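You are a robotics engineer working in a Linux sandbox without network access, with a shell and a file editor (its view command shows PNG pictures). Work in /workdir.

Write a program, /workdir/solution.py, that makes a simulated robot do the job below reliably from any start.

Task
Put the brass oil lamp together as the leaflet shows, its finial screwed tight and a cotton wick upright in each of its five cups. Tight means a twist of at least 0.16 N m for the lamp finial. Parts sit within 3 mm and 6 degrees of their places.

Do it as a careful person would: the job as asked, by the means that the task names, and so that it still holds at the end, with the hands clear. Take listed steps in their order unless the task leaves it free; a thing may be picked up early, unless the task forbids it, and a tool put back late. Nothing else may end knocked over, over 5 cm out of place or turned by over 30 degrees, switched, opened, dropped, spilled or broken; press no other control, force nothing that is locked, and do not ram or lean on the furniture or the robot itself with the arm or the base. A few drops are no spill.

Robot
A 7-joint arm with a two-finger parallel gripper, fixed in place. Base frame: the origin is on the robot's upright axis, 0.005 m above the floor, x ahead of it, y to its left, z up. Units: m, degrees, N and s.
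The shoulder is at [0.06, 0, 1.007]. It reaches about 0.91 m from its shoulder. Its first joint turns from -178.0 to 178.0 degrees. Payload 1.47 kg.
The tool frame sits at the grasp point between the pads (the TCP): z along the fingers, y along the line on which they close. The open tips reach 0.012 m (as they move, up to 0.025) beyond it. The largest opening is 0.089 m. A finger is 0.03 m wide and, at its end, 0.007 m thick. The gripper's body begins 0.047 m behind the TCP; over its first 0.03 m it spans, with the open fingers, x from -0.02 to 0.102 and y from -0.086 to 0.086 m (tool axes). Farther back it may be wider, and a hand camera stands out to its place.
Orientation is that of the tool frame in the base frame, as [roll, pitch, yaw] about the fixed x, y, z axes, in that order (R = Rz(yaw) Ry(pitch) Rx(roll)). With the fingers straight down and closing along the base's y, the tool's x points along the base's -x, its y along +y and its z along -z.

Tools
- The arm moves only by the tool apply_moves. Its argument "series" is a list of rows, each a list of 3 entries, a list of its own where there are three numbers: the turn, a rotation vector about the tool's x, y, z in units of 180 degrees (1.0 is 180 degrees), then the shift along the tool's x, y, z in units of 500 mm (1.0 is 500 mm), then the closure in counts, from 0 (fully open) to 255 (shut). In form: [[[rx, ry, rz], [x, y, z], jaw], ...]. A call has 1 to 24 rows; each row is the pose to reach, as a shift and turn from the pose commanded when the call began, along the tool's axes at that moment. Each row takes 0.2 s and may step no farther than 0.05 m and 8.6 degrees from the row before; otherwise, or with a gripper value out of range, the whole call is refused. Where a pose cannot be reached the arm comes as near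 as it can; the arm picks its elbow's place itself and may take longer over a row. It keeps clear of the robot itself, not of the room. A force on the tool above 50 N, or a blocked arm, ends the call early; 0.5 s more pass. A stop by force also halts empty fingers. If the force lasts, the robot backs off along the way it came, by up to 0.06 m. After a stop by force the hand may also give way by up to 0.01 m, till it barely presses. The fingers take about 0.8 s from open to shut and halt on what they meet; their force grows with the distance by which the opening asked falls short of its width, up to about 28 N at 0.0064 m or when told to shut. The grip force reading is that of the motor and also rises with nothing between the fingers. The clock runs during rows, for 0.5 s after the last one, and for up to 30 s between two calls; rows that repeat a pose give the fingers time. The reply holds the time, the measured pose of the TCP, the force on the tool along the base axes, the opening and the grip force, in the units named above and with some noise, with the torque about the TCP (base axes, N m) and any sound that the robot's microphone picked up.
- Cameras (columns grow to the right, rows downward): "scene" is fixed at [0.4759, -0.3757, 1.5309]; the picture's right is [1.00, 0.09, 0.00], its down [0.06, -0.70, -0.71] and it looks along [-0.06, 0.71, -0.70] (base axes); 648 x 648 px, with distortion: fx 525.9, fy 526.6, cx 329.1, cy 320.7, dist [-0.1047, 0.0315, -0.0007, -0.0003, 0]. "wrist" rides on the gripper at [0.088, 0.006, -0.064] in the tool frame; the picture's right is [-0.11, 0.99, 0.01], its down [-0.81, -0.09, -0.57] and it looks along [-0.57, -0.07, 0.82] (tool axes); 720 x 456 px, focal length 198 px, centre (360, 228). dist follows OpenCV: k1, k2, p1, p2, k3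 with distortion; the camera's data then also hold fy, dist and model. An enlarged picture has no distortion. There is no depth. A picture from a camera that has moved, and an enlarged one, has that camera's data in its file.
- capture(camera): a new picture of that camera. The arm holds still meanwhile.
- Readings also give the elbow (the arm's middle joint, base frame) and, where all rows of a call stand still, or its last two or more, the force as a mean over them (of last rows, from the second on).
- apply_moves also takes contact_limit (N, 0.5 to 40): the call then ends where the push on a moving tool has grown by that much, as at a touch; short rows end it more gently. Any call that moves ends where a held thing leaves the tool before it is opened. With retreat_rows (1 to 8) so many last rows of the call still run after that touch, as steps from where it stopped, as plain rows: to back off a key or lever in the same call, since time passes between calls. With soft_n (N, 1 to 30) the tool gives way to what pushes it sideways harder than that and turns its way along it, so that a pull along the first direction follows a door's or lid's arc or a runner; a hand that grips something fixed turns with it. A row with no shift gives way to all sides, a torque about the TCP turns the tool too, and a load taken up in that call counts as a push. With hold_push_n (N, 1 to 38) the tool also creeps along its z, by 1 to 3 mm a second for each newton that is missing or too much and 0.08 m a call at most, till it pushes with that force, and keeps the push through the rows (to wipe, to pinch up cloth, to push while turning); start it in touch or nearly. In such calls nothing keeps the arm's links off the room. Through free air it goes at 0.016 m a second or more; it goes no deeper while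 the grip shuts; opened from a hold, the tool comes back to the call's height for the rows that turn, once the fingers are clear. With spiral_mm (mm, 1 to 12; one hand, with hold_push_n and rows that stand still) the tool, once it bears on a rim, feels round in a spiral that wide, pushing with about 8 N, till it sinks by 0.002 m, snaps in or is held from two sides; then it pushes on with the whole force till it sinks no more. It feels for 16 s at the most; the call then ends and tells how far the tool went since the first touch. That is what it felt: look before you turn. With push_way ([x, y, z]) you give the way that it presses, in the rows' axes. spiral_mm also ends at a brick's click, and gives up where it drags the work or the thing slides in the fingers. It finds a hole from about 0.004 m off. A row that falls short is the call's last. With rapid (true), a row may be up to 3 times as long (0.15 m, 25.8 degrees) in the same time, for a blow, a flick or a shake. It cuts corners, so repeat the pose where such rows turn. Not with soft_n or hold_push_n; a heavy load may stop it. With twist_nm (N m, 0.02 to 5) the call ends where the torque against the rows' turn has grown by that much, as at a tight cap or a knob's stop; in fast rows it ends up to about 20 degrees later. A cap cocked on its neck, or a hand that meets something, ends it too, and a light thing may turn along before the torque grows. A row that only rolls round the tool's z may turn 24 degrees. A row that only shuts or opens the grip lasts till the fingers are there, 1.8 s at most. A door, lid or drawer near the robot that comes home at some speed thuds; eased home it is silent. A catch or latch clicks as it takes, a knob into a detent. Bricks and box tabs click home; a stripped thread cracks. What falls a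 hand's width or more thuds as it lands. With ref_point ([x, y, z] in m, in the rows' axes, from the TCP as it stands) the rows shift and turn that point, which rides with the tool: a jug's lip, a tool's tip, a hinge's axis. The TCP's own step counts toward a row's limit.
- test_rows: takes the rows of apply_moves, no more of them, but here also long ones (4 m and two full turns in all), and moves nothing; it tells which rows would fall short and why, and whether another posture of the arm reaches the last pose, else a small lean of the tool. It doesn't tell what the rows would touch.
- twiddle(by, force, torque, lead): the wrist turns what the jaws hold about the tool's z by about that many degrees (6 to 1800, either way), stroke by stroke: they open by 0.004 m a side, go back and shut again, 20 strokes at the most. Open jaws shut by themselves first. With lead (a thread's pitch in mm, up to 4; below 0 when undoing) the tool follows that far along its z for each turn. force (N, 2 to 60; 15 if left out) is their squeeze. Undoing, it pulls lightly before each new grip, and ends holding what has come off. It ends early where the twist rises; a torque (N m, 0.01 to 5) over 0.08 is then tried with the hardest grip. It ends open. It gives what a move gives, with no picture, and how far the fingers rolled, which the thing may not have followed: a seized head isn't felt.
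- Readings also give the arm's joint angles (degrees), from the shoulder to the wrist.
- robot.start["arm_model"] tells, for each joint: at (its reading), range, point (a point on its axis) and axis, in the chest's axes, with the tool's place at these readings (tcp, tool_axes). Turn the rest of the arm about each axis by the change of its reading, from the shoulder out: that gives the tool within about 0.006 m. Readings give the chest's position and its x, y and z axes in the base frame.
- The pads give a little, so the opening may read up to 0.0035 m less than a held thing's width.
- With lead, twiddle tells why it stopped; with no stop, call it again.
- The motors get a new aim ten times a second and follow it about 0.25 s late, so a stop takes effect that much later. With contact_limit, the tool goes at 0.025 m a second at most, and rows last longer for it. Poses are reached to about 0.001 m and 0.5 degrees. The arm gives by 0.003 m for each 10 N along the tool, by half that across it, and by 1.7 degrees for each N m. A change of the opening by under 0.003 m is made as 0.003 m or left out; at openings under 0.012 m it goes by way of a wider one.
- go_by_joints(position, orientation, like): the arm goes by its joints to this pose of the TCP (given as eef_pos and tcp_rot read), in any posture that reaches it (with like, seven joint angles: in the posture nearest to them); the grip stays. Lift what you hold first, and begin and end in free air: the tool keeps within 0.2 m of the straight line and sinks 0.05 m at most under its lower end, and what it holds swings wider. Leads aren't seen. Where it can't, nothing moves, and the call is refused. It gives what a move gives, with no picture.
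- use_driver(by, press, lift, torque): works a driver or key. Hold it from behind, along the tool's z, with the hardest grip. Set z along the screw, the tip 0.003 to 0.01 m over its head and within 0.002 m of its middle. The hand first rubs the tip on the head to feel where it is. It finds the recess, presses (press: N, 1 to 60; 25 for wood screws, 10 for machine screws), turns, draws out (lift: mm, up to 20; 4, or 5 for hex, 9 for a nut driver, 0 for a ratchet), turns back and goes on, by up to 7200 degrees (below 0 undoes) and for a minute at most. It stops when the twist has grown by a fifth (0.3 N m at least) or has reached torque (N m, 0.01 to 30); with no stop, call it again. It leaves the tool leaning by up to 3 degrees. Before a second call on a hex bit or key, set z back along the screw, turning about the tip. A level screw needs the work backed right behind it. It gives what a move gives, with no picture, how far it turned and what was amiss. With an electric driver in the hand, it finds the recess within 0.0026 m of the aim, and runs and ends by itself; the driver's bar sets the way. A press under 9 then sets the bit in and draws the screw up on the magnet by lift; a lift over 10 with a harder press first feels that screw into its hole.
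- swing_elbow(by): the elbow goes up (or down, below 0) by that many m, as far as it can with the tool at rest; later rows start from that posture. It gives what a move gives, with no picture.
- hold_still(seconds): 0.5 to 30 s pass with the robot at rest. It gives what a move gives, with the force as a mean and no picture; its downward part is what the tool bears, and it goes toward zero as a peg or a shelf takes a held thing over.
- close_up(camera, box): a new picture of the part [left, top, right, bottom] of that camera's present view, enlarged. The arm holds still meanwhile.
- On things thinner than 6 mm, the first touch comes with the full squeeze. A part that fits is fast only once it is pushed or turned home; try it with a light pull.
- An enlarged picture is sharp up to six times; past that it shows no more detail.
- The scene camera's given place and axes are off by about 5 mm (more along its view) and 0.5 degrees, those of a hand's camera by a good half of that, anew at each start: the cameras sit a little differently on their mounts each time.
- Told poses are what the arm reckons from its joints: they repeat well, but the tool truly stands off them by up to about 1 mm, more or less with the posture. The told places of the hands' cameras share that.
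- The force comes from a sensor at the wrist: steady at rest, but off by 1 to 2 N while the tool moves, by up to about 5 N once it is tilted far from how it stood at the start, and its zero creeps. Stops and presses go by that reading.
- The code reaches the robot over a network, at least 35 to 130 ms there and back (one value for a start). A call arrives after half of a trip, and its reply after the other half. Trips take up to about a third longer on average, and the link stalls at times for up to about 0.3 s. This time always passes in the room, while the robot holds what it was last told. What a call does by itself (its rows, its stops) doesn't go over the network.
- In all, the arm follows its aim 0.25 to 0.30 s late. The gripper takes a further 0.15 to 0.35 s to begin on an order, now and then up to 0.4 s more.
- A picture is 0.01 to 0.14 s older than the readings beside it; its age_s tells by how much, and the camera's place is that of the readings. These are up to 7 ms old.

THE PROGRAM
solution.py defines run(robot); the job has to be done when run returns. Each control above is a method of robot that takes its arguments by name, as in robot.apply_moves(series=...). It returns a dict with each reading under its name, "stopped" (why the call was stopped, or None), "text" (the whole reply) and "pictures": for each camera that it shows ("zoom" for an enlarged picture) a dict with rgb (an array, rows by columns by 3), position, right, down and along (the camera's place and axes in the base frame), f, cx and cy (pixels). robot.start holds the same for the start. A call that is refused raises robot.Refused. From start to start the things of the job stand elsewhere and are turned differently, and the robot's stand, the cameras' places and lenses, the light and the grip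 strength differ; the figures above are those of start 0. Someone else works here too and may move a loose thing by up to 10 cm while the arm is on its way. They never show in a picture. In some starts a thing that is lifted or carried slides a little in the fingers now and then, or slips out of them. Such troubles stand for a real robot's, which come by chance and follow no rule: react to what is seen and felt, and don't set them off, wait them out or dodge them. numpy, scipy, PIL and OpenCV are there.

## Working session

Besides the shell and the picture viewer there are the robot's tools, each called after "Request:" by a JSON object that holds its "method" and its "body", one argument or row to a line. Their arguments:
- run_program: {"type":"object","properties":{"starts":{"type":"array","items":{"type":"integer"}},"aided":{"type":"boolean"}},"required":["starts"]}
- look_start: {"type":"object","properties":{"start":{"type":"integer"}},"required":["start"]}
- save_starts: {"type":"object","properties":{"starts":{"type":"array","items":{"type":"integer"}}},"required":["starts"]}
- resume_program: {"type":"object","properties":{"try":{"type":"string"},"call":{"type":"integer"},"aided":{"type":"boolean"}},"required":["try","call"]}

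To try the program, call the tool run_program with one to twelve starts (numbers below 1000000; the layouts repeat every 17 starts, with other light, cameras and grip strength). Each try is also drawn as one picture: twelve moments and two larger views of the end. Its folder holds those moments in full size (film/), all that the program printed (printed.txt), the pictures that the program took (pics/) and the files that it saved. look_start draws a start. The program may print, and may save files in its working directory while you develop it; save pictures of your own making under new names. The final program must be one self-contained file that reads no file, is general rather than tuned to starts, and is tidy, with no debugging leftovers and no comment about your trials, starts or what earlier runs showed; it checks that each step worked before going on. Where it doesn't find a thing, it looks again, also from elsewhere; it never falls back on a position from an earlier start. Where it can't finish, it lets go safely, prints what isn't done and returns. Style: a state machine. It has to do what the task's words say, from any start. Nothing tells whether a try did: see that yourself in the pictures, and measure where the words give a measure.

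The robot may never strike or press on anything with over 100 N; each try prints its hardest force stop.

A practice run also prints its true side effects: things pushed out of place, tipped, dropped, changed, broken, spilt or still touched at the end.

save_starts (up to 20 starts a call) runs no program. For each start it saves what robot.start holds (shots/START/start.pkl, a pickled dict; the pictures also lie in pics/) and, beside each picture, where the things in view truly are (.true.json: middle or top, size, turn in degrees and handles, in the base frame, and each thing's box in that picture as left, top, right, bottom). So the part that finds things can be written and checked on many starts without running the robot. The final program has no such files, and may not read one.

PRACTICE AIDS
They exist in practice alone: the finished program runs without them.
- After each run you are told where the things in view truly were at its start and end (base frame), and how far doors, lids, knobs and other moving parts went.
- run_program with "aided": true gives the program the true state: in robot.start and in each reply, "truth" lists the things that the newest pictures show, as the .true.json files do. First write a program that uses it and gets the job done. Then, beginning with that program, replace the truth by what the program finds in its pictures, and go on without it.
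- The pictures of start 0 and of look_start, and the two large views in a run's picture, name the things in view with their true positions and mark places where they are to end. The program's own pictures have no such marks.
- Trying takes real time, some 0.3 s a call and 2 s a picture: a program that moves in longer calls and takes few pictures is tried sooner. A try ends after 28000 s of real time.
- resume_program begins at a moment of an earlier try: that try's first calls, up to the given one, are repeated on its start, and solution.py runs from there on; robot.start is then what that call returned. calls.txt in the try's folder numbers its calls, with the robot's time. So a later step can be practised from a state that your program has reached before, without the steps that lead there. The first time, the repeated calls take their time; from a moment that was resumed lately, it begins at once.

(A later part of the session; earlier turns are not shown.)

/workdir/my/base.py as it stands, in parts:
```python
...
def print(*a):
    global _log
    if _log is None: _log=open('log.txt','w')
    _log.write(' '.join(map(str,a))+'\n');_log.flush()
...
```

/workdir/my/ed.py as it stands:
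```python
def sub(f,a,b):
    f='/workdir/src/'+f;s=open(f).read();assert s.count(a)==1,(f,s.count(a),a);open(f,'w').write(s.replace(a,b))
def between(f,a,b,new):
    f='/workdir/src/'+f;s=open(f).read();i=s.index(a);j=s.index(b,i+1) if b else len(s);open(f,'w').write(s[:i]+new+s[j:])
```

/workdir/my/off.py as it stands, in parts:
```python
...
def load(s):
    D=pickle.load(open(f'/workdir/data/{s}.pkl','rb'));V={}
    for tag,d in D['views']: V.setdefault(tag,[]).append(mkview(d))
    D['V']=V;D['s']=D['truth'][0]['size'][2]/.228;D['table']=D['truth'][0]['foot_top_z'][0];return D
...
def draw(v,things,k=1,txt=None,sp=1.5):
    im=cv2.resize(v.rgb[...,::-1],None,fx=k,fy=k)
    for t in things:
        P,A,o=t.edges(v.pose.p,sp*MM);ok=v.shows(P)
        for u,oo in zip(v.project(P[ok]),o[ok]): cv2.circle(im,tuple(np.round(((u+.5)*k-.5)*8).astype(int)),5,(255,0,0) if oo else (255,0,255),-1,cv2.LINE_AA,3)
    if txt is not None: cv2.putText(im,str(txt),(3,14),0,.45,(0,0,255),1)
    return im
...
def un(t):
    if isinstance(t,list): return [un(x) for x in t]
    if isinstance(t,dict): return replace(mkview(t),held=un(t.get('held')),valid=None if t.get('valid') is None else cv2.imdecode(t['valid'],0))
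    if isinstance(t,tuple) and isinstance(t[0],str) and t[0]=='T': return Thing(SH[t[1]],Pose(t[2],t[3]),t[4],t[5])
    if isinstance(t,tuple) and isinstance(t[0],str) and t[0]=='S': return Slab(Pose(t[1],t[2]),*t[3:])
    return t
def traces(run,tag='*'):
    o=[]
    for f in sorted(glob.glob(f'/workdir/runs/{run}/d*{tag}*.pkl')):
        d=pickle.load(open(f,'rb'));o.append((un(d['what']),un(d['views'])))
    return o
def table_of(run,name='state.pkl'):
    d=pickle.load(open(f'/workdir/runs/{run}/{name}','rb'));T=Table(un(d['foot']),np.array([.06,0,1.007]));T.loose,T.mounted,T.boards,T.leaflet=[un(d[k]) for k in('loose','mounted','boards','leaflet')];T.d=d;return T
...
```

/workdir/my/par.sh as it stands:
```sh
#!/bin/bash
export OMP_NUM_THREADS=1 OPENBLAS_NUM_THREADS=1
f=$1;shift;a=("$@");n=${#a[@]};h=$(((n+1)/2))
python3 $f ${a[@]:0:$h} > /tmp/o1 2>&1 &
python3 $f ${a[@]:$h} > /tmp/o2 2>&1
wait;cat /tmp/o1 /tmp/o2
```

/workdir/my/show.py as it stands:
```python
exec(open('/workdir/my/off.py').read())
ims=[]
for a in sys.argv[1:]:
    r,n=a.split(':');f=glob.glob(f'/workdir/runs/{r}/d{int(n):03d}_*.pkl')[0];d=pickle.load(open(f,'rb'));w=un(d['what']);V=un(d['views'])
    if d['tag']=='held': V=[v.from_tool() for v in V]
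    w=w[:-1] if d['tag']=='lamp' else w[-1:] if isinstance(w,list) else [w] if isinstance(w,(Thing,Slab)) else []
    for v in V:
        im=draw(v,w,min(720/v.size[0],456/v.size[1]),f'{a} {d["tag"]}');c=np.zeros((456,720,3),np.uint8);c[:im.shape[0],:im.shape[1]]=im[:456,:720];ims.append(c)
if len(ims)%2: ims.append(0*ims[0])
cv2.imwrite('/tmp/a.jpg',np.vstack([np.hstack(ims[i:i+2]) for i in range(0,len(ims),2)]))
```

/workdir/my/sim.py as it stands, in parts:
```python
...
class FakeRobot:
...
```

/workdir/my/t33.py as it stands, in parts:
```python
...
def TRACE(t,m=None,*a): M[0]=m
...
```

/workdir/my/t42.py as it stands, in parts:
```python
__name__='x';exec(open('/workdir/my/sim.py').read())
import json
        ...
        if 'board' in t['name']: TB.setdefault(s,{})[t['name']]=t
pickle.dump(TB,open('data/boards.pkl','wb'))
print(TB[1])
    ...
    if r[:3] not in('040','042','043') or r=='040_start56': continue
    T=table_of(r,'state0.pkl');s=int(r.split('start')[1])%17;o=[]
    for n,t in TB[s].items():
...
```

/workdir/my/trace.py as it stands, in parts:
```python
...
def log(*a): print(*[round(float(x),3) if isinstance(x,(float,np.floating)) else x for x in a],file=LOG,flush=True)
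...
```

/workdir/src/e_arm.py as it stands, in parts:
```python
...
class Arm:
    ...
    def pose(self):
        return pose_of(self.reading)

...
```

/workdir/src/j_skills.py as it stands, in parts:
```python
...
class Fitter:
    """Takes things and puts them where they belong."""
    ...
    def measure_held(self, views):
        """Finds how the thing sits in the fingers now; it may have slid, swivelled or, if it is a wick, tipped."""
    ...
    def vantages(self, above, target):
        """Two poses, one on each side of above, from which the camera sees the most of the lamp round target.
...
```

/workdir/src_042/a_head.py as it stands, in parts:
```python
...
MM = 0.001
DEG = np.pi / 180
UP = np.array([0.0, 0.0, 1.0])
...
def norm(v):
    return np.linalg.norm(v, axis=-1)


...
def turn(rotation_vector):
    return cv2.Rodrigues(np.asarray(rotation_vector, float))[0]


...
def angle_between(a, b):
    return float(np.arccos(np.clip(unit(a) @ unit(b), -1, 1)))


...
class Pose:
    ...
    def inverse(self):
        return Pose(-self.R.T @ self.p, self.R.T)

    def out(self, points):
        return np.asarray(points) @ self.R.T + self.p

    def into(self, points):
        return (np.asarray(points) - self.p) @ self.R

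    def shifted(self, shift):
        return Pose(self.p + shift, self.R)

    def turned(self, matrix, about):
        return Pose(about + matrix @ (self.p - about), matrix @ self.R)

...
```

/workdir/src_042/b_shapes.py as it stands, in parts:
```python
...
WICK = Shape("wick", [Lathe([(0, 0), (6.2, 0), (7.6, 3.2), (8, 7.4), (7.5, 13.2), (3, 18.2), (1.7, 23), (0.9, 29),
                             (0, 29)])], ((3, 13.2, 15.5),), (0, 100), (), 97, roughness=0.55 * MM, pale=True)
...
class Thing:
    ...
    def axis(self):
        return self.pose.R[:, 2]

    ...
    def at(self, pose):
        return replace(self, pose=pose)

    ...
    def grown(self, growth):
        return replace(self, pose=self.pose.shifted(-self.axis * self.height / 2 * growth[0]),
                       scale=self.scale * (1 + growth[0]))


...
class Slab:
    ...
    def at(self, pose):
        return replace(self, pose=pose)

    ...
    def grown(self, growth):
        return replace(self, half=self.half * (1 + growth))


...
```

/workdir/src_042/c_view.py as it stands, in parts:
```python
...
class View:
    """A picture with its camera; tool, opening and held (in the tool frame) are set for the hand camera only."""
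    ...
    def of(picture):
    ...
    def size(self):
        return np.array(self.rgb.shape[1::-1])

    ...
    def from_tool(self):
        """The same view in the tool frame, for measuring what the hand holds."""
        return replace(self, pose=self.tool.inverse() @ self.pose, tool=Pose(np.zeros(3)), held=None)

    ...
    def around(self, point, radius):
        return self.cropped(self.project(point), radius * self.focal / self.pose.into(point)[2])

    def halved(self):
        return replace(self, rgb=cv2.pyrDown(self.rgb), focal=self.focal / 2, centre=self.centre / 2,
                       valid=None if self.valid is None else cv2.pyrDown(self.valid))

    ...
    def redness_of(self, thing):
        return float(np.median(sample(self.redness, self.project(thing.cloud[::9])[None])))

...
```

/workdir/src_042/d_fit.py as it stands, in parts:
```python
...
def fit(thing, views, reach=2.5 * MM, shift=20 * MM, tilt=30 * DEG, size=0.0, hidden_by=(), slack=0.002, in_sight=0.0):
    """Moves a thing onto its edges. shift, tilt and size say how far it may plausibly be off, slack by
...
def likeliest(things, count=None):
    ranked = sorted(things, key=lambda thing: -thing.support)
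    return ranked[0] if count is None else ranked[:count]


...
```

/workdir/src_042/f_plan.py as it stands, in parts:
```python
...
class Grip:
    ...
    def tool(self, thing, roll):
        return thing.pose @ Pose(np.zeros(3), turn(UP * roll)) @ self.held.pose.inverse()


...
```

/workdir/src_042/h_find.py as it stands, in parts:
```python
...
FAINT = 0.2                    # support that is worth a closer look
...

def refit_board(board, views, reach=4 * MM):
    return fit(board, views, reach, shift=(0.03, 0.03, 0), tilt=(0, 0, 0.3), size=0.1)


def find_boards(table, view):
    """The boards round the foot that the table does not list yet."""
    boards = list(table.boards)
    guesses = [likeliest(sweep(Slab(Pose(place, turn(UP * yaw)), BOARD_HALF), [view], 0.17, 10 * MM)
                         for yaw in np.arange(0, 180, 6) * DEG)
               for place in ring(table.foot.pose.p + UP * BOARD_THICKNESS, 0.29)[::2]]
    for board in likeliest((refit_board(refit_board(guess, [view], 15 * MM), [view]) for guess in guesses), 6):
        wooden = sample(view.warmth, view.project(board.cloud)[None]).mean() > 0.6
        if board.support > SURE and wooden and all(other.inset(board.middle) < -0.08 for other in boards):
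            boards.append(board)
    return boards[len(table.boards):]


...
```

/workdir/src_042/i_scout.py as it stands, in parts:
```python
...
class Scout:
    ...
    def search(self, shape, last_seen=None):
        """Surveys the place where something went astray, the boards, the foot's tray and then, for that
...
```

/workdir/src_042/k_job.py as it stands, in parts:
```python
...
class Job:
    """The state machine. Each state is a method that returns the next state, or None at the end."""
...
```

```bash
cd /workdir && python3 - <<'E'
exec(open('my/ed.py').read())
between('h_find.py','def refit_board(','def find_boards(','''def fit_board(board, views, reach):
    return fit(board, views, reach, shift=(0.03, 0.03, 0), tilt=(0, 0, 0.3), size=0.1)


def refit_board(board, views):
    """A shadow or the wood's grain may have been taken for an end, so it also looks beyond each."""
    longer = (board.at(board.pose.shifted(shift * board.pose.R[:, 1])).grown(np.array([0, abs(shift)]) / board.half)
              for shift in np.arange(-28, 29, 7) * MM)
    return fit_board(likeliest(fit_board(guess, views, 8 * MM) for guess in longer), views, 4 * MM)


''')
sub('h_find.py','''    for board in likeliest((refit_board(refit_board(guess, [view], 15 * MM), [view]) for guess in guesses), 6):''','''    for board in likeliest((refit_board(fit_board(guess, [view], 15 * MM), [view]) for guess in guesses), 6):''')
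E
cat > my/t43.py <<'E'
__name__='x';exec(open('/workdir/my/sim.py').read())
import json
TB=pickle.load(open('data/boards.pkl','rb'))
def err(b,s):
    t=min(TB[s].values(),key=lambda t:norm(b.middle-t['centre']));c=np.array(t['centre'])
    if norm(c-b.middle)>.2: return None
    return round((abs(b.pose.into(c)[:2])+abs(b.half-np.sort(t['size'][:2])/2)).max()*1000),round(b.support,2)
for r in sys.argv[1:]:
    T=table_of(r,'state0.pkl');s=int(r.split('start')[1])%17;o=[];B=T.boards
    f=sorted(glob.glob(f'runs/{r}/pics/*wrist.png'))[2];d=json.load(open(f[:-3]+'json'));d['rgb']=cv2.imread(f)[...,::-1];v=View.of(d)
    v=replace(v,pose=v.pose@Pose(*T.d['err']));J=Job(FakeRobot(s));v=replace(v,tool=v.pose@J.arm.told_mount.inverse())
    f=sorted(glob.glob(f'runs/{r}/pics/*wrist.png'))[1];d=json.load(open(f[:-3]+'json'));d['rgb']=cv2.imread(f)[...,::-1];v=replace(v,white=View.of(d).redness_of(T.leaflet))
    T.boards=[];t=time.time();F=find_boards(T,v);t=time.time()-t
    for (c,rad),V in traces(r,'pano')[:2]:
        for b in F:
            if norm(b.middle-c)<.15: o.append(err(refit_board(b,[x.halved() for x in V]),s))
    print(r,'old',[err(b,s) for b in B],'wide',[err(b,s) for b in F],'%.0fs'%t,'pano',o,flush=True)
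E
timeout 570 bash my/par.sh my/t43.py $(ls runs | grep -E "^04[023]" | grep -v 040_start56)
```

```text
040_start57 old [(1, 0.92), (1, 0.96)] wide [(2, 0.88), (3, 0.83)] 1s pano [(1, 0.92), (1, 0.96)]
040_start60 old [(2, 0.88), (1, 0.95)] wide [(2, 0.86), (5, 0.85)] 1s pano [(1, 0.95), (1, 0.92)]
040_start61 old [(1, 0.96), None] wide [(3, 0.92), None] 1s pano [(1, 0.96), None]
040_start62 old [(2, 0.85), (20, 0.77)] wide [(3, 0.89), (3, 0.74)] 1s pano [(1, 0.86), (1, 0.91)]
040_start63 old [(1, 0.97), (1, 0.93)] wide [(3, 0.92), (2, 0.88)] 1s pano [(1, 0.93), (1, 0.97)]
040_start64 old [(1, 0.9), (2, 0.88)] wide [(2, 0.82), (1, 0.74)] 1s pano [(1, 0.9), (2, 0.88)]
040_start65 old [(1, 0.98), (1, 0.91)] wide [(2, 0.87), (47, 0.62)] 1s pano [(48, 0.69), (1, 0.98)]
040_start66 old [(2, 0.94), (2, 0.88)] wide [(1, 0.76), (3, 0.75)] 1s pano [(2, 0.88), (2, 0.94)]
040_start67 old [None, (2, 0.88)] wide [None, (3, 0.83)] 1s pano [None, (2, 0.88)]
042_start56 old [None, (2, 0.85)] wide [None, (2, 0.74)] 1s pano [(2, 0.85), None]
042_start60 old [(1, 0.92), (1, 0.95)] wide [(4, 0.87)] 1s pano [(1, 0.92)]
042_start68 old [(2, 0.87), (2, 0.85)] wide [(3, 0.76), (1, 0.76)] 0s pano [(2, 0.87), (2, 0.85)]
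042_start69 old [(1, 0.98), (59, 0.58)] wide [(2, 0.88), (1, 0.77)] 1s pano [(1, 0.98), (2, 0.89)]
042_start70 old [(1, 0.98), (1, 0.84)] wide [(2, 0.87), (1, 0.74)] 0s pano [(1, 0.98), (1, 0.84)]
042_start71 old [None, (1, 0.95)] wide [None, (1, 0.89)] 1s pano [None, (1, 0.95)]
042_start73 old [None, (2, 0.86)] wide [None, (1, 0.74)] 1s pano [(2, 0.86), None]
042_start74 old [(1, 0.96), (1, 0.91)] wide [(1, 0.85), (1, 0.84)] 1s pano [(1, 0.91), (1, 0.96)]
042_start75 old [(2, 0.97), None] wide [(2, 0.84), None] 1s pano [None, (2, 0.97)]
042_start76 old [(1, 0.95), (1, 0.87)] wide [(2, 0.89), (2, 0.81)] 1s pano [(1, 0.95), (1, 0.87)]
043_start77 old [(1, 0.93), (1, 0.96)] wide [(2, 0.83)] 1s pano [(1, 0.93)]
043_start78 old [(1, 0.96), None] wide [(2, 0.87), None] 1s pano [(1, 0.96), None]
043_start79 old [(1, 0.92), (2, 0.87)] wide [(3, 0.83), (2, 0.73)] 1s pano [(2, 0.87), (1, 0.92)]
043_start80 old [(2, 0.96), (2, 0.93)] wide [(3, 0.85), (2, 0.84)] 1s pano [(2, 0.96), (2, 0.93)]
043_start81 old [(0, 0.88), (1, 0.89)] wide [(3, 0.81), (1, 0.81)] 1s pano [(1, 0.89), (0, 0.88)]
043_start82 old [(1, 0.97), (1, 0.91)] wide [(2, 0.87), (3, 0.81)] 1s pano [(1, 0.91), (1, 0.97)]
043_start83 old [(1, 0.89), (1, 0.95)] wide [(1, 0.81), (2, 0.81)] 1s pano [(1, 0.89), (1, 0.95)]
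043_start84 old [None, (28, 0.71)] wide [None, (3, 0.79)] 1s pano [(2, 0.88), None]
043_start85 old [(1, 0.86), (1, 0.83)] wide [(3, 0.75), (2, 0.74)] 1s pano [(1, 0.86), (1, 0.83)]
043_start86 old [(1, 0.98), (21, 0.73)] wide [(1, 0.91), (1, 0.81)] 1s pano [(1, 0.98), (1, 0.89)]
043_start87 old [(1, 0.99), (1, 0.84)] wide [(1, 0.9), (2, 0.78)] 1s pano [(1, 0.84), (1, 0.99)]
043_start89 old [(1, 0.98), (1, 0.87)] wide [(1, 0.89), (1, 0.74)] 1s pano [(1, 0.98), (1, 0.87)]
```

```bash
cd /workdir && python3 - <<'E'
exec(open('my/ed.py').read())
between('h_find.py','def refit_board(','def find_boards(','''def refit_board(board, views):
    """A shadow or the wood's grain may have been taken for an end, so it also tries each end elsewhere."""
    for end in (1, -1):
        guesses = (board.at(board.pose.shifted(end * half * board.pose.R[:, 1])).grown(np.array([0, half]) / board.half)
                   for half in np.arange(-28, 29, 7) * MM)
        board = fit_board(likeliest(fit_board(guess, views, 8 * MM) for guess in guesses), views, 4 * MM)
    return board


''')
E
ls runs/042_start60/pics/*wrist.png runs/043_start77/pics/*wrist.png | wc -l
timeout 570 bash my/par.sh my/t43.py $(ls runs | grep -E "^0(37|4[023])" | grep -v 040_start56) | sed 's/old.*wide/wide/' | grep -E "\(([4-9]|[0-9][0-9]),|wide \[\([^)]*\)\] |wide \[(None)?\]|rror"
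```

```text
8
037_start53 wide [(2, 0.91), (65, 0.63)] 1s pano [(1, 0.98), (0, 0.84)]
037_start60 wide [(4, 0.87)] 1s pano [(1, 0.92)]
037_start72 wide [(1, 0.87), (4, 0.74)] 1s pano [(1, 0.96), (1, 0.86)]
040_start60 wide [(2, 0.86), (5, 0.85)] 1s pano [(1, 0.95), (1, 0.92)]
042_start60 wide [(4, 0.87)] 1s pano [(1, 0.92)]
043_start77 wide [(2, 0.83), (47, 0.65)] 1s pano [(1, 0.93), (46, 0.74)]
```

```bash
cd /workdir && python3 - <<'E'
exec(open('my/ed.py').read())
between('h_find.py','def refit_board(','def find_boards(','''def refit_board(board, views):
    """A shadow or the wood's grain may have been taken for a side, so it also tries each side elsewhere."""
    for side in np.array([(0, 1), (0, -1), (1, 0), (-1, 0)]):
        guesses = (board.at(board.pose.shifted(board.pose.R[:, :2] @ side * half)).grown(abs(side) * half / board.half)
                   for half in np.arange(-28, 29, 7) * MM)
        board = fit_board(likeliest(fit_board(guess, views, 8 * MM) for guess in guesses), views, 4 * MM)
    return board


''')
E
timeout 570 bash my/par.sh my/t43.py $(ls runs | grep -E "^0(37|4[023])" | grep -v 040_start56) | sed 's/old.*wide/wide/' | grep -E "\(([4-9]|[0-9][0-9]),|wide \[\([^)]*\)\] |wide \[(None)?\]|rror"; tail -3 /tmp/o2
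```

```text
037_start53 wide [(2, 0.91), (26, 0.78)] 2s pano [(1, 0.98), (25, 0.84)]
037_start60 wide [(4, 0.87)] 2s pano [(1, 0.92)]
037_start72 wide [(1, 0.87), (4, 0.74)] 2s pano [(1, 0.96), (1, 0.86)]
040_start60 wide [(2, 0.86), (5, 0.85)] 2s pano [(1, 0.95), (1, 0.92)]
042_start60 wide [(4, 0.87)] 2s pano [(1, 0.92)]
042_start68 wide [(3, 0.76), (24, 0.76)] 1s pano [(2, 0.87), (25, 0.85)]
043_start77 wide [(47, 0.84), (2, 0.82)] 2s pano [(1, 0.93), (46, 0.96)]
043_start85 wide [(3, 0.75), (24, 0.74)] 2s pano [(1, 0.86), (24, 0.83)]
043_start87 wide [(1, 0.9), (26, 0.78)] 2s pano [(25, 0.84), (1, 0.99)]
043_start86 old [(1, 0.98), (21, 0.73)] wide [(1, 0.91), (1, 0.81)] 1s pano [(1, 0.98), (1, 0.89)]
043_start87 old [(1, 0.99), (1, 0.84)] wide [(1, 0.9), (26, 0.78)] 2s pano [(25, 0.84), (1, 0.99)]
043_start89 old [(1, 0.98), (1, 0.87)] wide [(1, 0.89), (1, 0.74)] 2s pano [(1, 0.98), (1, 0.87)]
```

```bash
cd /workdir && sed -i 's/abs(b.half-np.sort/abs(np.sort(b.half)-np.sort/' my/t43.py && timeout 570 bash my/par.sh my/t43.py $(ls runs | grep -E "^0(3[127]|4[023])" | grep -v 040_start56) | sed 's/old.*wide/wide/' | grep -E "\(([4-9]|[0-9][0-9]),|wide \[\([^)]*\)\] |wide \[(None)?\]|rror"; cat /tmp/o1 /tmp/o2 | wc -l
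```

```text
032_start46 wide [(7, 0.84), (3, 0.84)] 2s pano [(3, 0.93), (4, 0.96)]
032_start55 wide [(1, 0.9), (4, 0.8)] 2s pano [(0, 0.97), (1, 0.86)]
037_start60 wide [(4, 0.87)] 2s pano [(1, 0.92)]
037_start72 wide [(1, 0.87), (4, 0.74)] 2s pano [(1, 0.96), (1, 0.86)]
040_start60 wide [(2, 0.86), (5, 0.85)] 2s pano [(1, 0.95), (1, 0.92)]
042_start60 wide [(4, 0.87)] 2s pano [(1, 0.92)]
53
```

```bash
cd /workdir && python3 - <<'E'
import re,glob
for f in sorted(glob.glob('/workdir/runs/0[34]*/log.txt')):
    st=[];lean=''
    for l in open(f):
        if ' errand ' in l: lean=re.search(r'lean \S+',l)[0];name=l.split()[2][:5]
        if ' aim ' in l: st=[]
        if ' stop ' in l: st.append(re.sub(r'np.float64|array|[() ]','',l.split('stop')[1]).strip())
        if ' perch ' in l and st and float(st[0].split(',')[1])>7: print(f.split('/')[-2],lean,[s.split(',',1)[1] for s in st],l.split()[-1])
E
python3 my/show.py 043_start85:38 043_start85:39 043_start85:41; grep "errand finial" runs/043_start85/log.txt | cut -c1-260; grep -A1 -E "^.{5,9} (39|41|47) held" runs/043_start85/log.txt | grep sag
```

```text
040_start61 lean 50 ['9.5,[0.17,-0.4,1.14]', '9.8,[-0.14,-0.79,0.84]', '5.6,[-0.8,-0.63,1.65]', '5.5,[-1.56,1.34,0.83]', '5.4,[1.31,1.97,0.83]', '5.4,[3.17,1.18,0.88]', '5.5,[2.2,0.81,0.96]', '5.6,[-0.16,0.05,1.22]'] 2.396
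042_start71 lean 50 ['12.2,[-0.24,-0.17,0.83]'] -4.222
042_start71 lean 50 ['11.0,[-0.29,2.37,0.98]', '10.9,[-0.2,0.73,0.67]', '10.3,[-0.12,0.51,-0.16]', '5.8,[-0.18,-0.48,0.57]', '5.8,[2.36,1.72,0.08]', '5.7,[2.53,-0.5,1.11]', '5.9,[2.25,-0.03,0.87]', '5.9,[0.34,0.54,1.27]', '5.9,[-1.66,-2.97,1.93]', '5.9,[-2.96,-2.42,2.23]'] 2.305
043_start84 lean 30 ['7.4,[0.07,-0.23,-0.04]', '4.4,[-0.07,-0.21,0.87]', '4.3,[-1.82,-1.65,1.05]', '4.3,[-0.32,-0.37,0.83]', '4.3,[-0.17,-0.14,0.98]'] 3.735
043_start85 lean 40 ['10.1,[-0.22,0.16,1.77]', '10.0,[-0.13,-0.08,1.8]'] -2.018
043_start85 lean 40 ['9.7,[-0.07,0.06,1.34]', '9.8,[0.22,0.42,1.49]', '9.8,[0.05,0.22,1.39]'] -1.771
[642s]  errand finial@[144.3 439.  754.7] tilt 76.3 s 1.079 sup 0.62 lean 40 at [-5.36  0.   30.77] w 30.7 cost 1.1 1.3 1.4 to [334.43 376.72 966.82] [ 87.  26.   0.  62. -15. 126. -36.] [ 40. -22.   0. 130.  43.  55. -78.]
[762s]  errand finial@[140.7 435.7 754.6] tilt 76.1 s 1.079 sup 0.64 lean 40 at [-5.36  0.   30.27] w 30.7 cost 1.1 1.2 1.4 to [334.4  376.74 966.82] [ 88.  23.   0.  67. -17. 123. -40.] [ 69. -23.   0. 131. -40.  55.  74.]
[673s]  sag (array([-0.01,  0.38, -0.18]), array([0.14, 0.15, 0.08]))
[699s]  sag (array([ 0.29, -0.15, -0.23]), array([-0.11, -0.02,  0.17]))
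[789s]  sag (array([-0.04, -0.36, -0.13]), array([-0.1 ,  0.25,  0.  ]))
```

View /tmp/a.jpg

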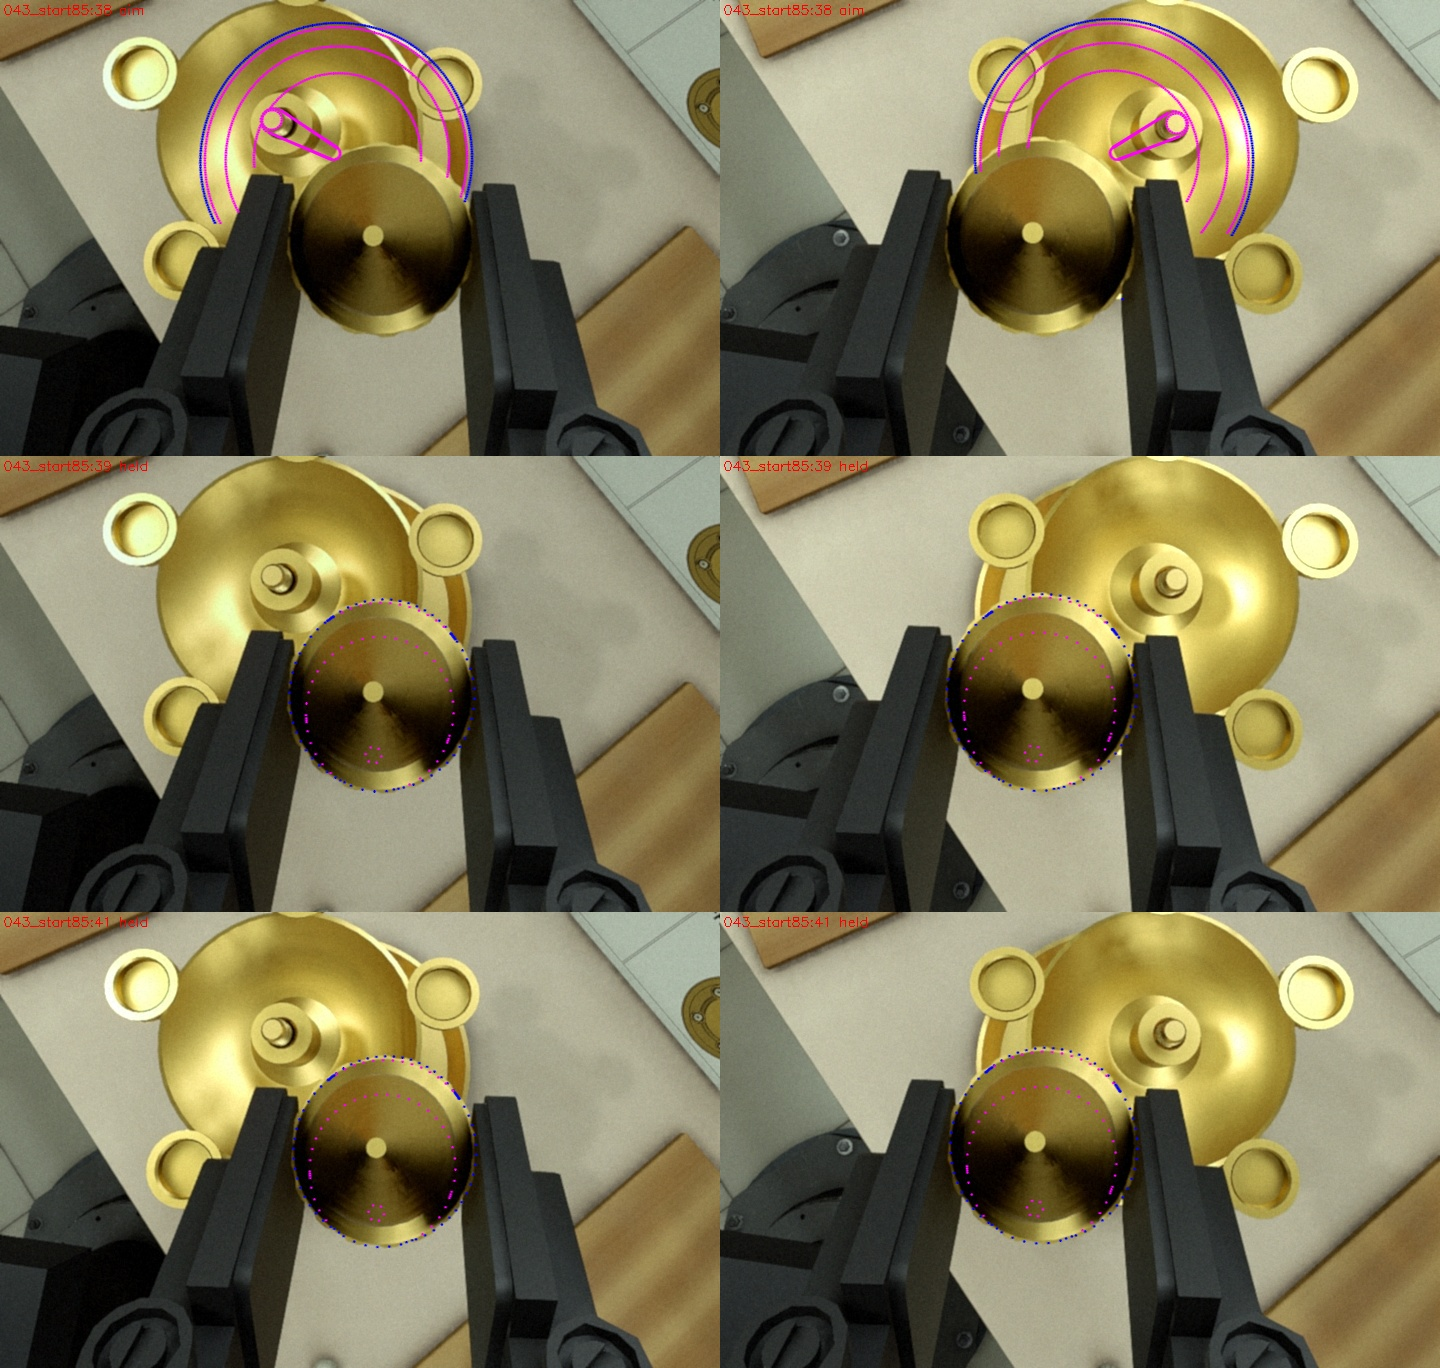

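```bash
cd /workdir && cat > my/t44.py <<'E'
__name__='x';exec(open('/workdir/my/sim.py').read())
def sw(t): return np.degrees(np.arctan2(t.axis[0],-t.axis[2]))
C=[]
for r in sorted(os.listdir('runs')):
    if r[:3] not in('031','032','037','040','042','043'): continue
    for l in open(f'runs/{r}/log.txt'):
        w=l.split()
        if len(w)>3 and w[2]=='held' and w[3].startswith('finial'):
            d=pickle.load(open(f'runs/{r}/d{int(w[1]):03d}_held.pkl','rb'));h,s=un(d['what'])
            if 15<sw(h)<75: C.append((r+':'+w[1],h,s,[v.from_tool() for v in un(d['views'])]))
def crop(v,things,txt):
    c=v.around(things[0].middle,.022);im=draw(c,things,230/c.size.max(),txt,1);o=np.zeros((230,230,3),np.uint8);o[:im.shape[0],:im.shape[1]]=im[:230,:230];return o
def sheet(ims,n=6):
    ims=ims+[0*ims[0]]*(-len(ims)%n);cv2.imwrite('/tmp/a.jpg',np.vstack([np.hstack(ims[i:i+n]) for i in range(0,len(ims),n)]))
if 't44' in sys.argv[0]:
    sheet([crop(V[-1],[s],f'{n[1:3]}{n[9:]} {sw(h):.0f}>{sw(s):.0f} {s.support:.2f}') for n,h,s,V in C])
E
python3 my/t44.py
```

```text
(no output)
```

View /tmp/a.jpg

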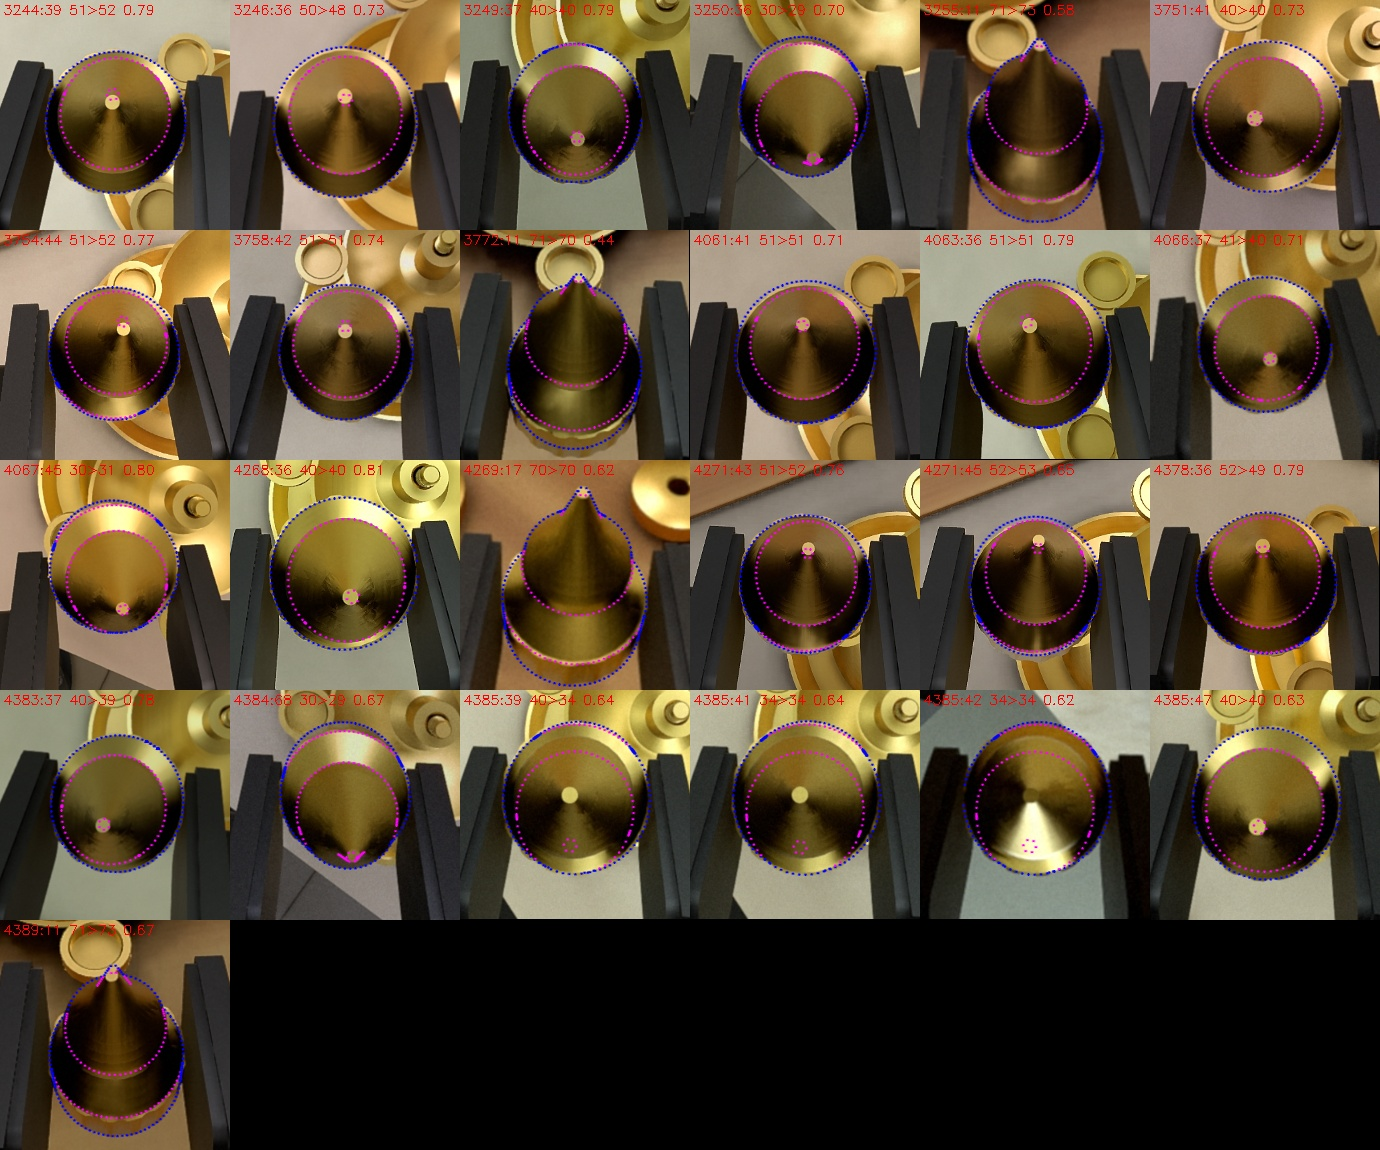

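```bash
cd /workdir && cat > my/t45.py <<'E'
exec(open('/workdir/my/t44.py').read())
for n,h,s,V in C:
    o=[]
    for a in(-8,0,8):
        f=fit(h.at(h.pose.turned(turn([0,a*DEG,0]),h.middle)),V,reach=3*MM,shift=1.5*MM,tilt=np.radians([1,10,1]));o.append(f'{sw(f):.0f}/{f.support:.2f}')
    o.append('|')
    for a in(-8,-4,0,4,8):
        f=fit(h.at(h.pose.turned(turn([0,a*DEG,0]),h.pose.out(UP*.013))),V,reach=1.2*MM,shift=1.5*MM,tilt=np.radians([1,10,1]));o.append(f'{sw(f):.0f}/{f.support:.2f}')
    o.append('| slide')
    for d in(-3,0,3,6):
        f=fit(s.at(s.pose.shifted(-s.axis*d*MM)),V,reach=1.2*MM,shift=1.5*MM,tilt=np.radians([1,10,1]));o.append(f'{(s.middle-f.middle)@s.axis*1000:.1f}/{f.support:.2f}')
    print(n[1:3]+n[9:],f'{sw(s):.0f}',*o)
E
python3 my/t45.py; grep -H perch runs/03[27]*/log.txt runs/04*/log.txt | sed 's/runs.0//; s/_start//; s/.log.*perch//' | awk '{printf "%s:%.1f ",$1,$2}'
```

```text
3244:39 52 53/0.81 52/0.79 50/0.80 | 57/0.74 53/0.82 52/0.79 50/0.79 42/0.70 | slide -2.2/0.75 0.2/0.80 1.6/0.72 6.0/0.51
3246:36 48 50/0.74 48/0.73 47/0.71 | 51/0.76 50/0.77 49/0.74 41/0.60 40/0.36 | slide -2.4/0.62 0.1/0.74 2.8/0.81 5.5/0.50
3249:37 40 40/0.76 40/0.79 39/0.79 | 50/0.62 42/0.70 40/0.78 39/0.79 33/0.58 | slide -2.4/0.73 -0.0/0.79 2.8/0.63 5.6/0.53
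3250:36 29 29/0.70 29/0.70 29/0.69 | 41/0.60 29/0.70 29/0.70 29/0.68 28/0.67 | slide -2.1/0.69 -0.3/0.70 2.4/0.56 5.7/0.42
3255:11 73 74/0.58 73/0.58 64/0.46 | 77/0.48 75/0.58 73/0.59 67/0.53 62/0.44 | slide -2.7/0.47 0.1/0.60 2.6/0.51 5.8/0.33
3751:41 40 41/0.73 40/0.73 38/0.67 | 50/0.70 41/0.72 40/0.73 34/0.68 30/0.62 | slide -3.0/0.70 0.3/0.75 2.0/0.72 5.7/0.38
3754:44 52 52/0.77 52/0.77 51/0.78 | 59/0.57 55/0.74 52/0.77 51/0.78 48/0.70 | slide -2.4/0.81 -0.1/0.78 2.4/0.54 5.8/0.54
3758:42 51 52/0.80 51/0.74 49/0.72 | 55/0.75 52/0.79 51/0.73 48/0.69 42/0.62 | slide -2.3/0.71 -0.0/0.73 1.9/0.67 6.1/0.48
3772:11 70 76/0.63 70/0.44 64/0.44 | 82/0.45 76/0.34 74/0.64 68/0.48 62/0.44 | slide -2.9/0.44 0.2/0.66 2.8/0.53 5.9/0.40
4061:41 51 51/0.72 51/0.71 50/0.64 | 55/0.68 51/0.70 51/0.70 52/0.67 40/0.54 | slide -2.8/0.51 0.3/0.73 3.5/0.79 5.0/0.77
4063:36 51 51/0.81 51/0.79 49/0.76 | 55/0.77 52/0.81 50/0.79 48/0.76 40/0.68 | slide -2.5/0.71 0.3/0.81 1.8/0.76 5.7/0.50
4066:37 40 41/0.70 40/0.71 39/0.70 | 52/0.64 42/0.68 40/0.71 39/0.70 32/0.55 | slide -2.6/0.69 0.1/0.71 2.0/0.59 5.8/0.45
4067:45 31 31/0.78 31/0.80 30/0.80 | 31/0.79 31/0.79 31/0.80 26/0.57 22/0.49 | slide -2.1/0.78 -0.0/0.81 2.6/0.69 5.7/0.55
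4268:36 40 40/0.80 40/0.81 39/0.81 | 49/0.66 40/0.80 40/0.81 36/0.75 31/0.49 | slide -2.4/0.72 -0.1/0.81 2.3/0.75 5.5/0.54
4269:17 70 71/0.57 70/0.62 62/0.50 | 71/0.59 70/0.64 70/0.62 67/0.55 61/0.37 | slide -2.9/0.47 -0.1/0.63 2.7/0.50 5.9/0.31
4271:43 52 52/0.78 52/0.76 51/0.76 | 55/0.81 53/0.79 52/0.78 51/0.75 40/0.64 | slide -2.5/0.76 0.3/0.78 1.7/0.74 5.6/0.56
4271:45 53 54/0.68 53/0.65 53/0.63 | 59/0.50 54/0.65 53/0.64 53/0.63 46/0.57 | slide -2.9/0.56 0.2/0.65 3.1/0.75 5.3/0.70
4378:36 49 51/0.78 49/0.79 49/0.79 | 54/0.77 53/0.79 49/0.79 48/0.79 40/0.68 | slide -2.8/0.77 0.3/0.80 2.0/0.70 5.8/0.51
4383:37 39 40/0.74 39/0.78 39/0.75 | 50/0.61 40/0.75 39/0.77 39/0.76 34/0.68 | slide -2.5/0.71 0.2/0.75 2.4/0.69 5.9/0.61
4384:68 29 29/0.67 29/0.67 29/0.67 | 41/0.49 29/0.67 29/0.67 29/0.66 28/0.65 | slide -2.3/0.65 -0.2/0.68 2.1/0.59 5.5/0.40
4385:39 34 44/0.69 34/0.64 33/0.62 | 45/0.71 45/0.70 34/0.65 33/0.62 32/0.60 | slide -2.5/0.54 -0.0/0.64 2.2/0.60 5.9/0.37
4385:41 34 44/0.67 34/0.64 33/0.60 | 45/0.70 44/0.70 34/0.64 33/0.60 29/0.46 | slide -2.4/0.52 -0.0/0.64 2.2/0.59 5.8/0.33
4385:42 34 37/0.61 34/0.62 33/0.59 | 46/0.68 42/0.67 34/0.61 32/0.50 27/0.33 | slide -2.6/0.57 -0.1/0.61 2.8/0.50 6.0/0.44
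4385:47 40 41/0.62 40/0.63 35/0.59 | 50/0.52 41/0.61 40/0.66 35/0.61 34/0.62 | slide -2.6/0.62 0.1/0.64 2.3/0.60 5.7/0.39
4389:11 73 74/0.66 73/0.67 64/0.48 | 79/0.51 74/0.64 73/0.67 72/0.66 60/0.51 | slide -2.6/0.53 -0.0/0.68 2.8/0.51 5.6/0.41
3242:5.2 3244:4.3 3246:5.2 3248:3.7 3249:5.3 3250:4.5 3255:4.5 3751:5.2 3752:5.4 3753:3.8 3754:6.2 3758:4.5 3759:4.7 3760:6.9 3772:4.3 4057:6.0 4061:2.4 4062:6.0 4063:5.2 4065:4.3 4066:5.2 4067:4.2 4256:5.6 4260:5.8 4268:3.8 4269:4.9 4270:3.1 4271:-4.2 4271:2.3 4273:4.0 4274:6.0 4275:4.5 4276:4.4 4377:5.7 4378:5.7 4379:4.9 4380:6.3 4381:7.0 4382:5.1 4383:4.4 4384:3.7 4385:-2.0 4385:-1.8 4385:4.5 4386:4.4 4387:3.7 4389:4.6 
```

```bash
cd /workdir && python3 - <<'E'
exec(open('my/ed.py').read())
between('j_skills.py','    def measure_held(','    def vantages(','''    def measure_held(self, views):
        """Finds how the thing sits in the fingers now; it may have slid, swivelled or, if it is a wick, tipped."""
        held, views = self.arm.held, [view.from_tool() for view in views]
        tips = (0, -12, 12) if held.shape is WICK else (0,)
        leeway = dict(shift=1.5 * MM, tilt=np.radians([1 + max(tips), 10, 1 + max(tips)]))

        def best_of(swivels, tips, slides, views, reach):
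            turns = [turn([0, swivel * DEG, 0]) @ turn(tip * DEG * np.cross(held.axis, [0, 1, 0]))
                     for swivel in swivels for tip in tips]
            poses = [held.pose.turned(R, UP * 0.02).shifted(-slide * MM * self.arm.pose.R[2])
                     for R in turns for slide in slides]
            return likeliest(fit(held.at(pose), views, reach, **leeway) for pose in poses)

        seen, nudged = fit(held, views, 3 * MM, **leeway), best_of((-6, 0, 6), (0,), (0, 3), views, 1.5 * MM)
        seen = nudged if nudged.support > 1.07 * seen.support else seen
        TRACE("held", [held, seen], views)
        if seen.support < 0.75 * held.support:
            moved = best_of(range(-30, 31, 15), tips, range(0, 13, 4), views[-1:], 3 * MM)
            TRACE("held", [held, moved], views)
            seen = moved if moved.support > 1.15 * fit(seen, views[-1:], 3 * MM, **leeway).support else seen
        if seen.support > FAINT:
            self.arm.held = seen

''')
E
cat > my/t46.py <<'E'
__name__='x';exec(open('/workdir/my/sim.py').read())
import re,types
for r in sys.argv[1:]:
    L=open(f'runs/{r}/log.txt').read().split('\n');n=0
    for i,l in enumerate(L):
        w=l.split()
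        if len(w)>3 and w[2]=='held' and ' aim ' in L[i-1]:
            d=pickle.load(open(f'runs/{r}/d{int(w[1]):03d}_held.pkl','rb'));h,s=un(d['what'])
            V=un(pickle.load(open(f'runs/{r}/d{int(w[1])-1:03d}_aim.pkl','rb'))['views'])
            if ' held ' in L[i+1]: continue
            F=Fitter.__new__(Fitter);F.arm=types.SimpleNamespace(held=h,pose=V[-1].tool);t=time.time();F.measure_held(V);t=time.time()-t;f=F.arm.held;n+=1
            if f.support!=s.support and abs(f.support-s.support)>.01:
                nx=' '.join(re.sub(r'np.float64|array|[() ]','',x.split(']',1)[1]) for x in L[i+2:i+4] if 'stop' in x or 'perch' in x)
                print(r[1:3]+r[9:]+':'+w[1],h.shape.name[:4],'%.2f>%.2f'%(s.support,f.support),(V[-1].tool.R@(f.pose.p-s.pose.p)*1000).round(1),'%.0fd'%(angle_between(f.axis,s.axis)/DEG),nx[:60],flush=True)
print(t)
E
timeout 570 bash my/par.sh my/t46.py $(ls runs | grep -E "^04[023]" | grep -v 040_start56)
```

```text
4061:41 fini 0.71>0.79 [-0.   0.1 -3.3] 0d stop12.0,9.5,[0.17,-0.4,1.14] stop12.0,9.8,[-0.14,-0.79,0.84
4271:45 fini 0.65>0.78 [ 0.2 -0.9 -3. ] 3d stop12.0,11.0,[-0.29,2.37,0.98] stop12.0,10.9,[-0.2,0.73,0.6
0.15773367881774902
4379:40 fini 0.62>0.70 [-0.  -1.2 -0.4] 1d stop12.0,3.1,[-1.42,1.69,1.16] perch4.872
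4385:39 fini 0.64>0.70 [ 0.4 -3.5 -0.4] 11d stop12.0,10.1,[-0.22,0.16,1.77] stop12.0,10.0,[-0.13,-0.08,1
4385:41 fini 0.64>0.70 [ 0.4 -3.5 -0.4] 11d stop12.0,9.7,[-0.07,0.06,1.34] stop12.0,9.8,[0.22,0.42,1.49]
0.1543424129486084
```

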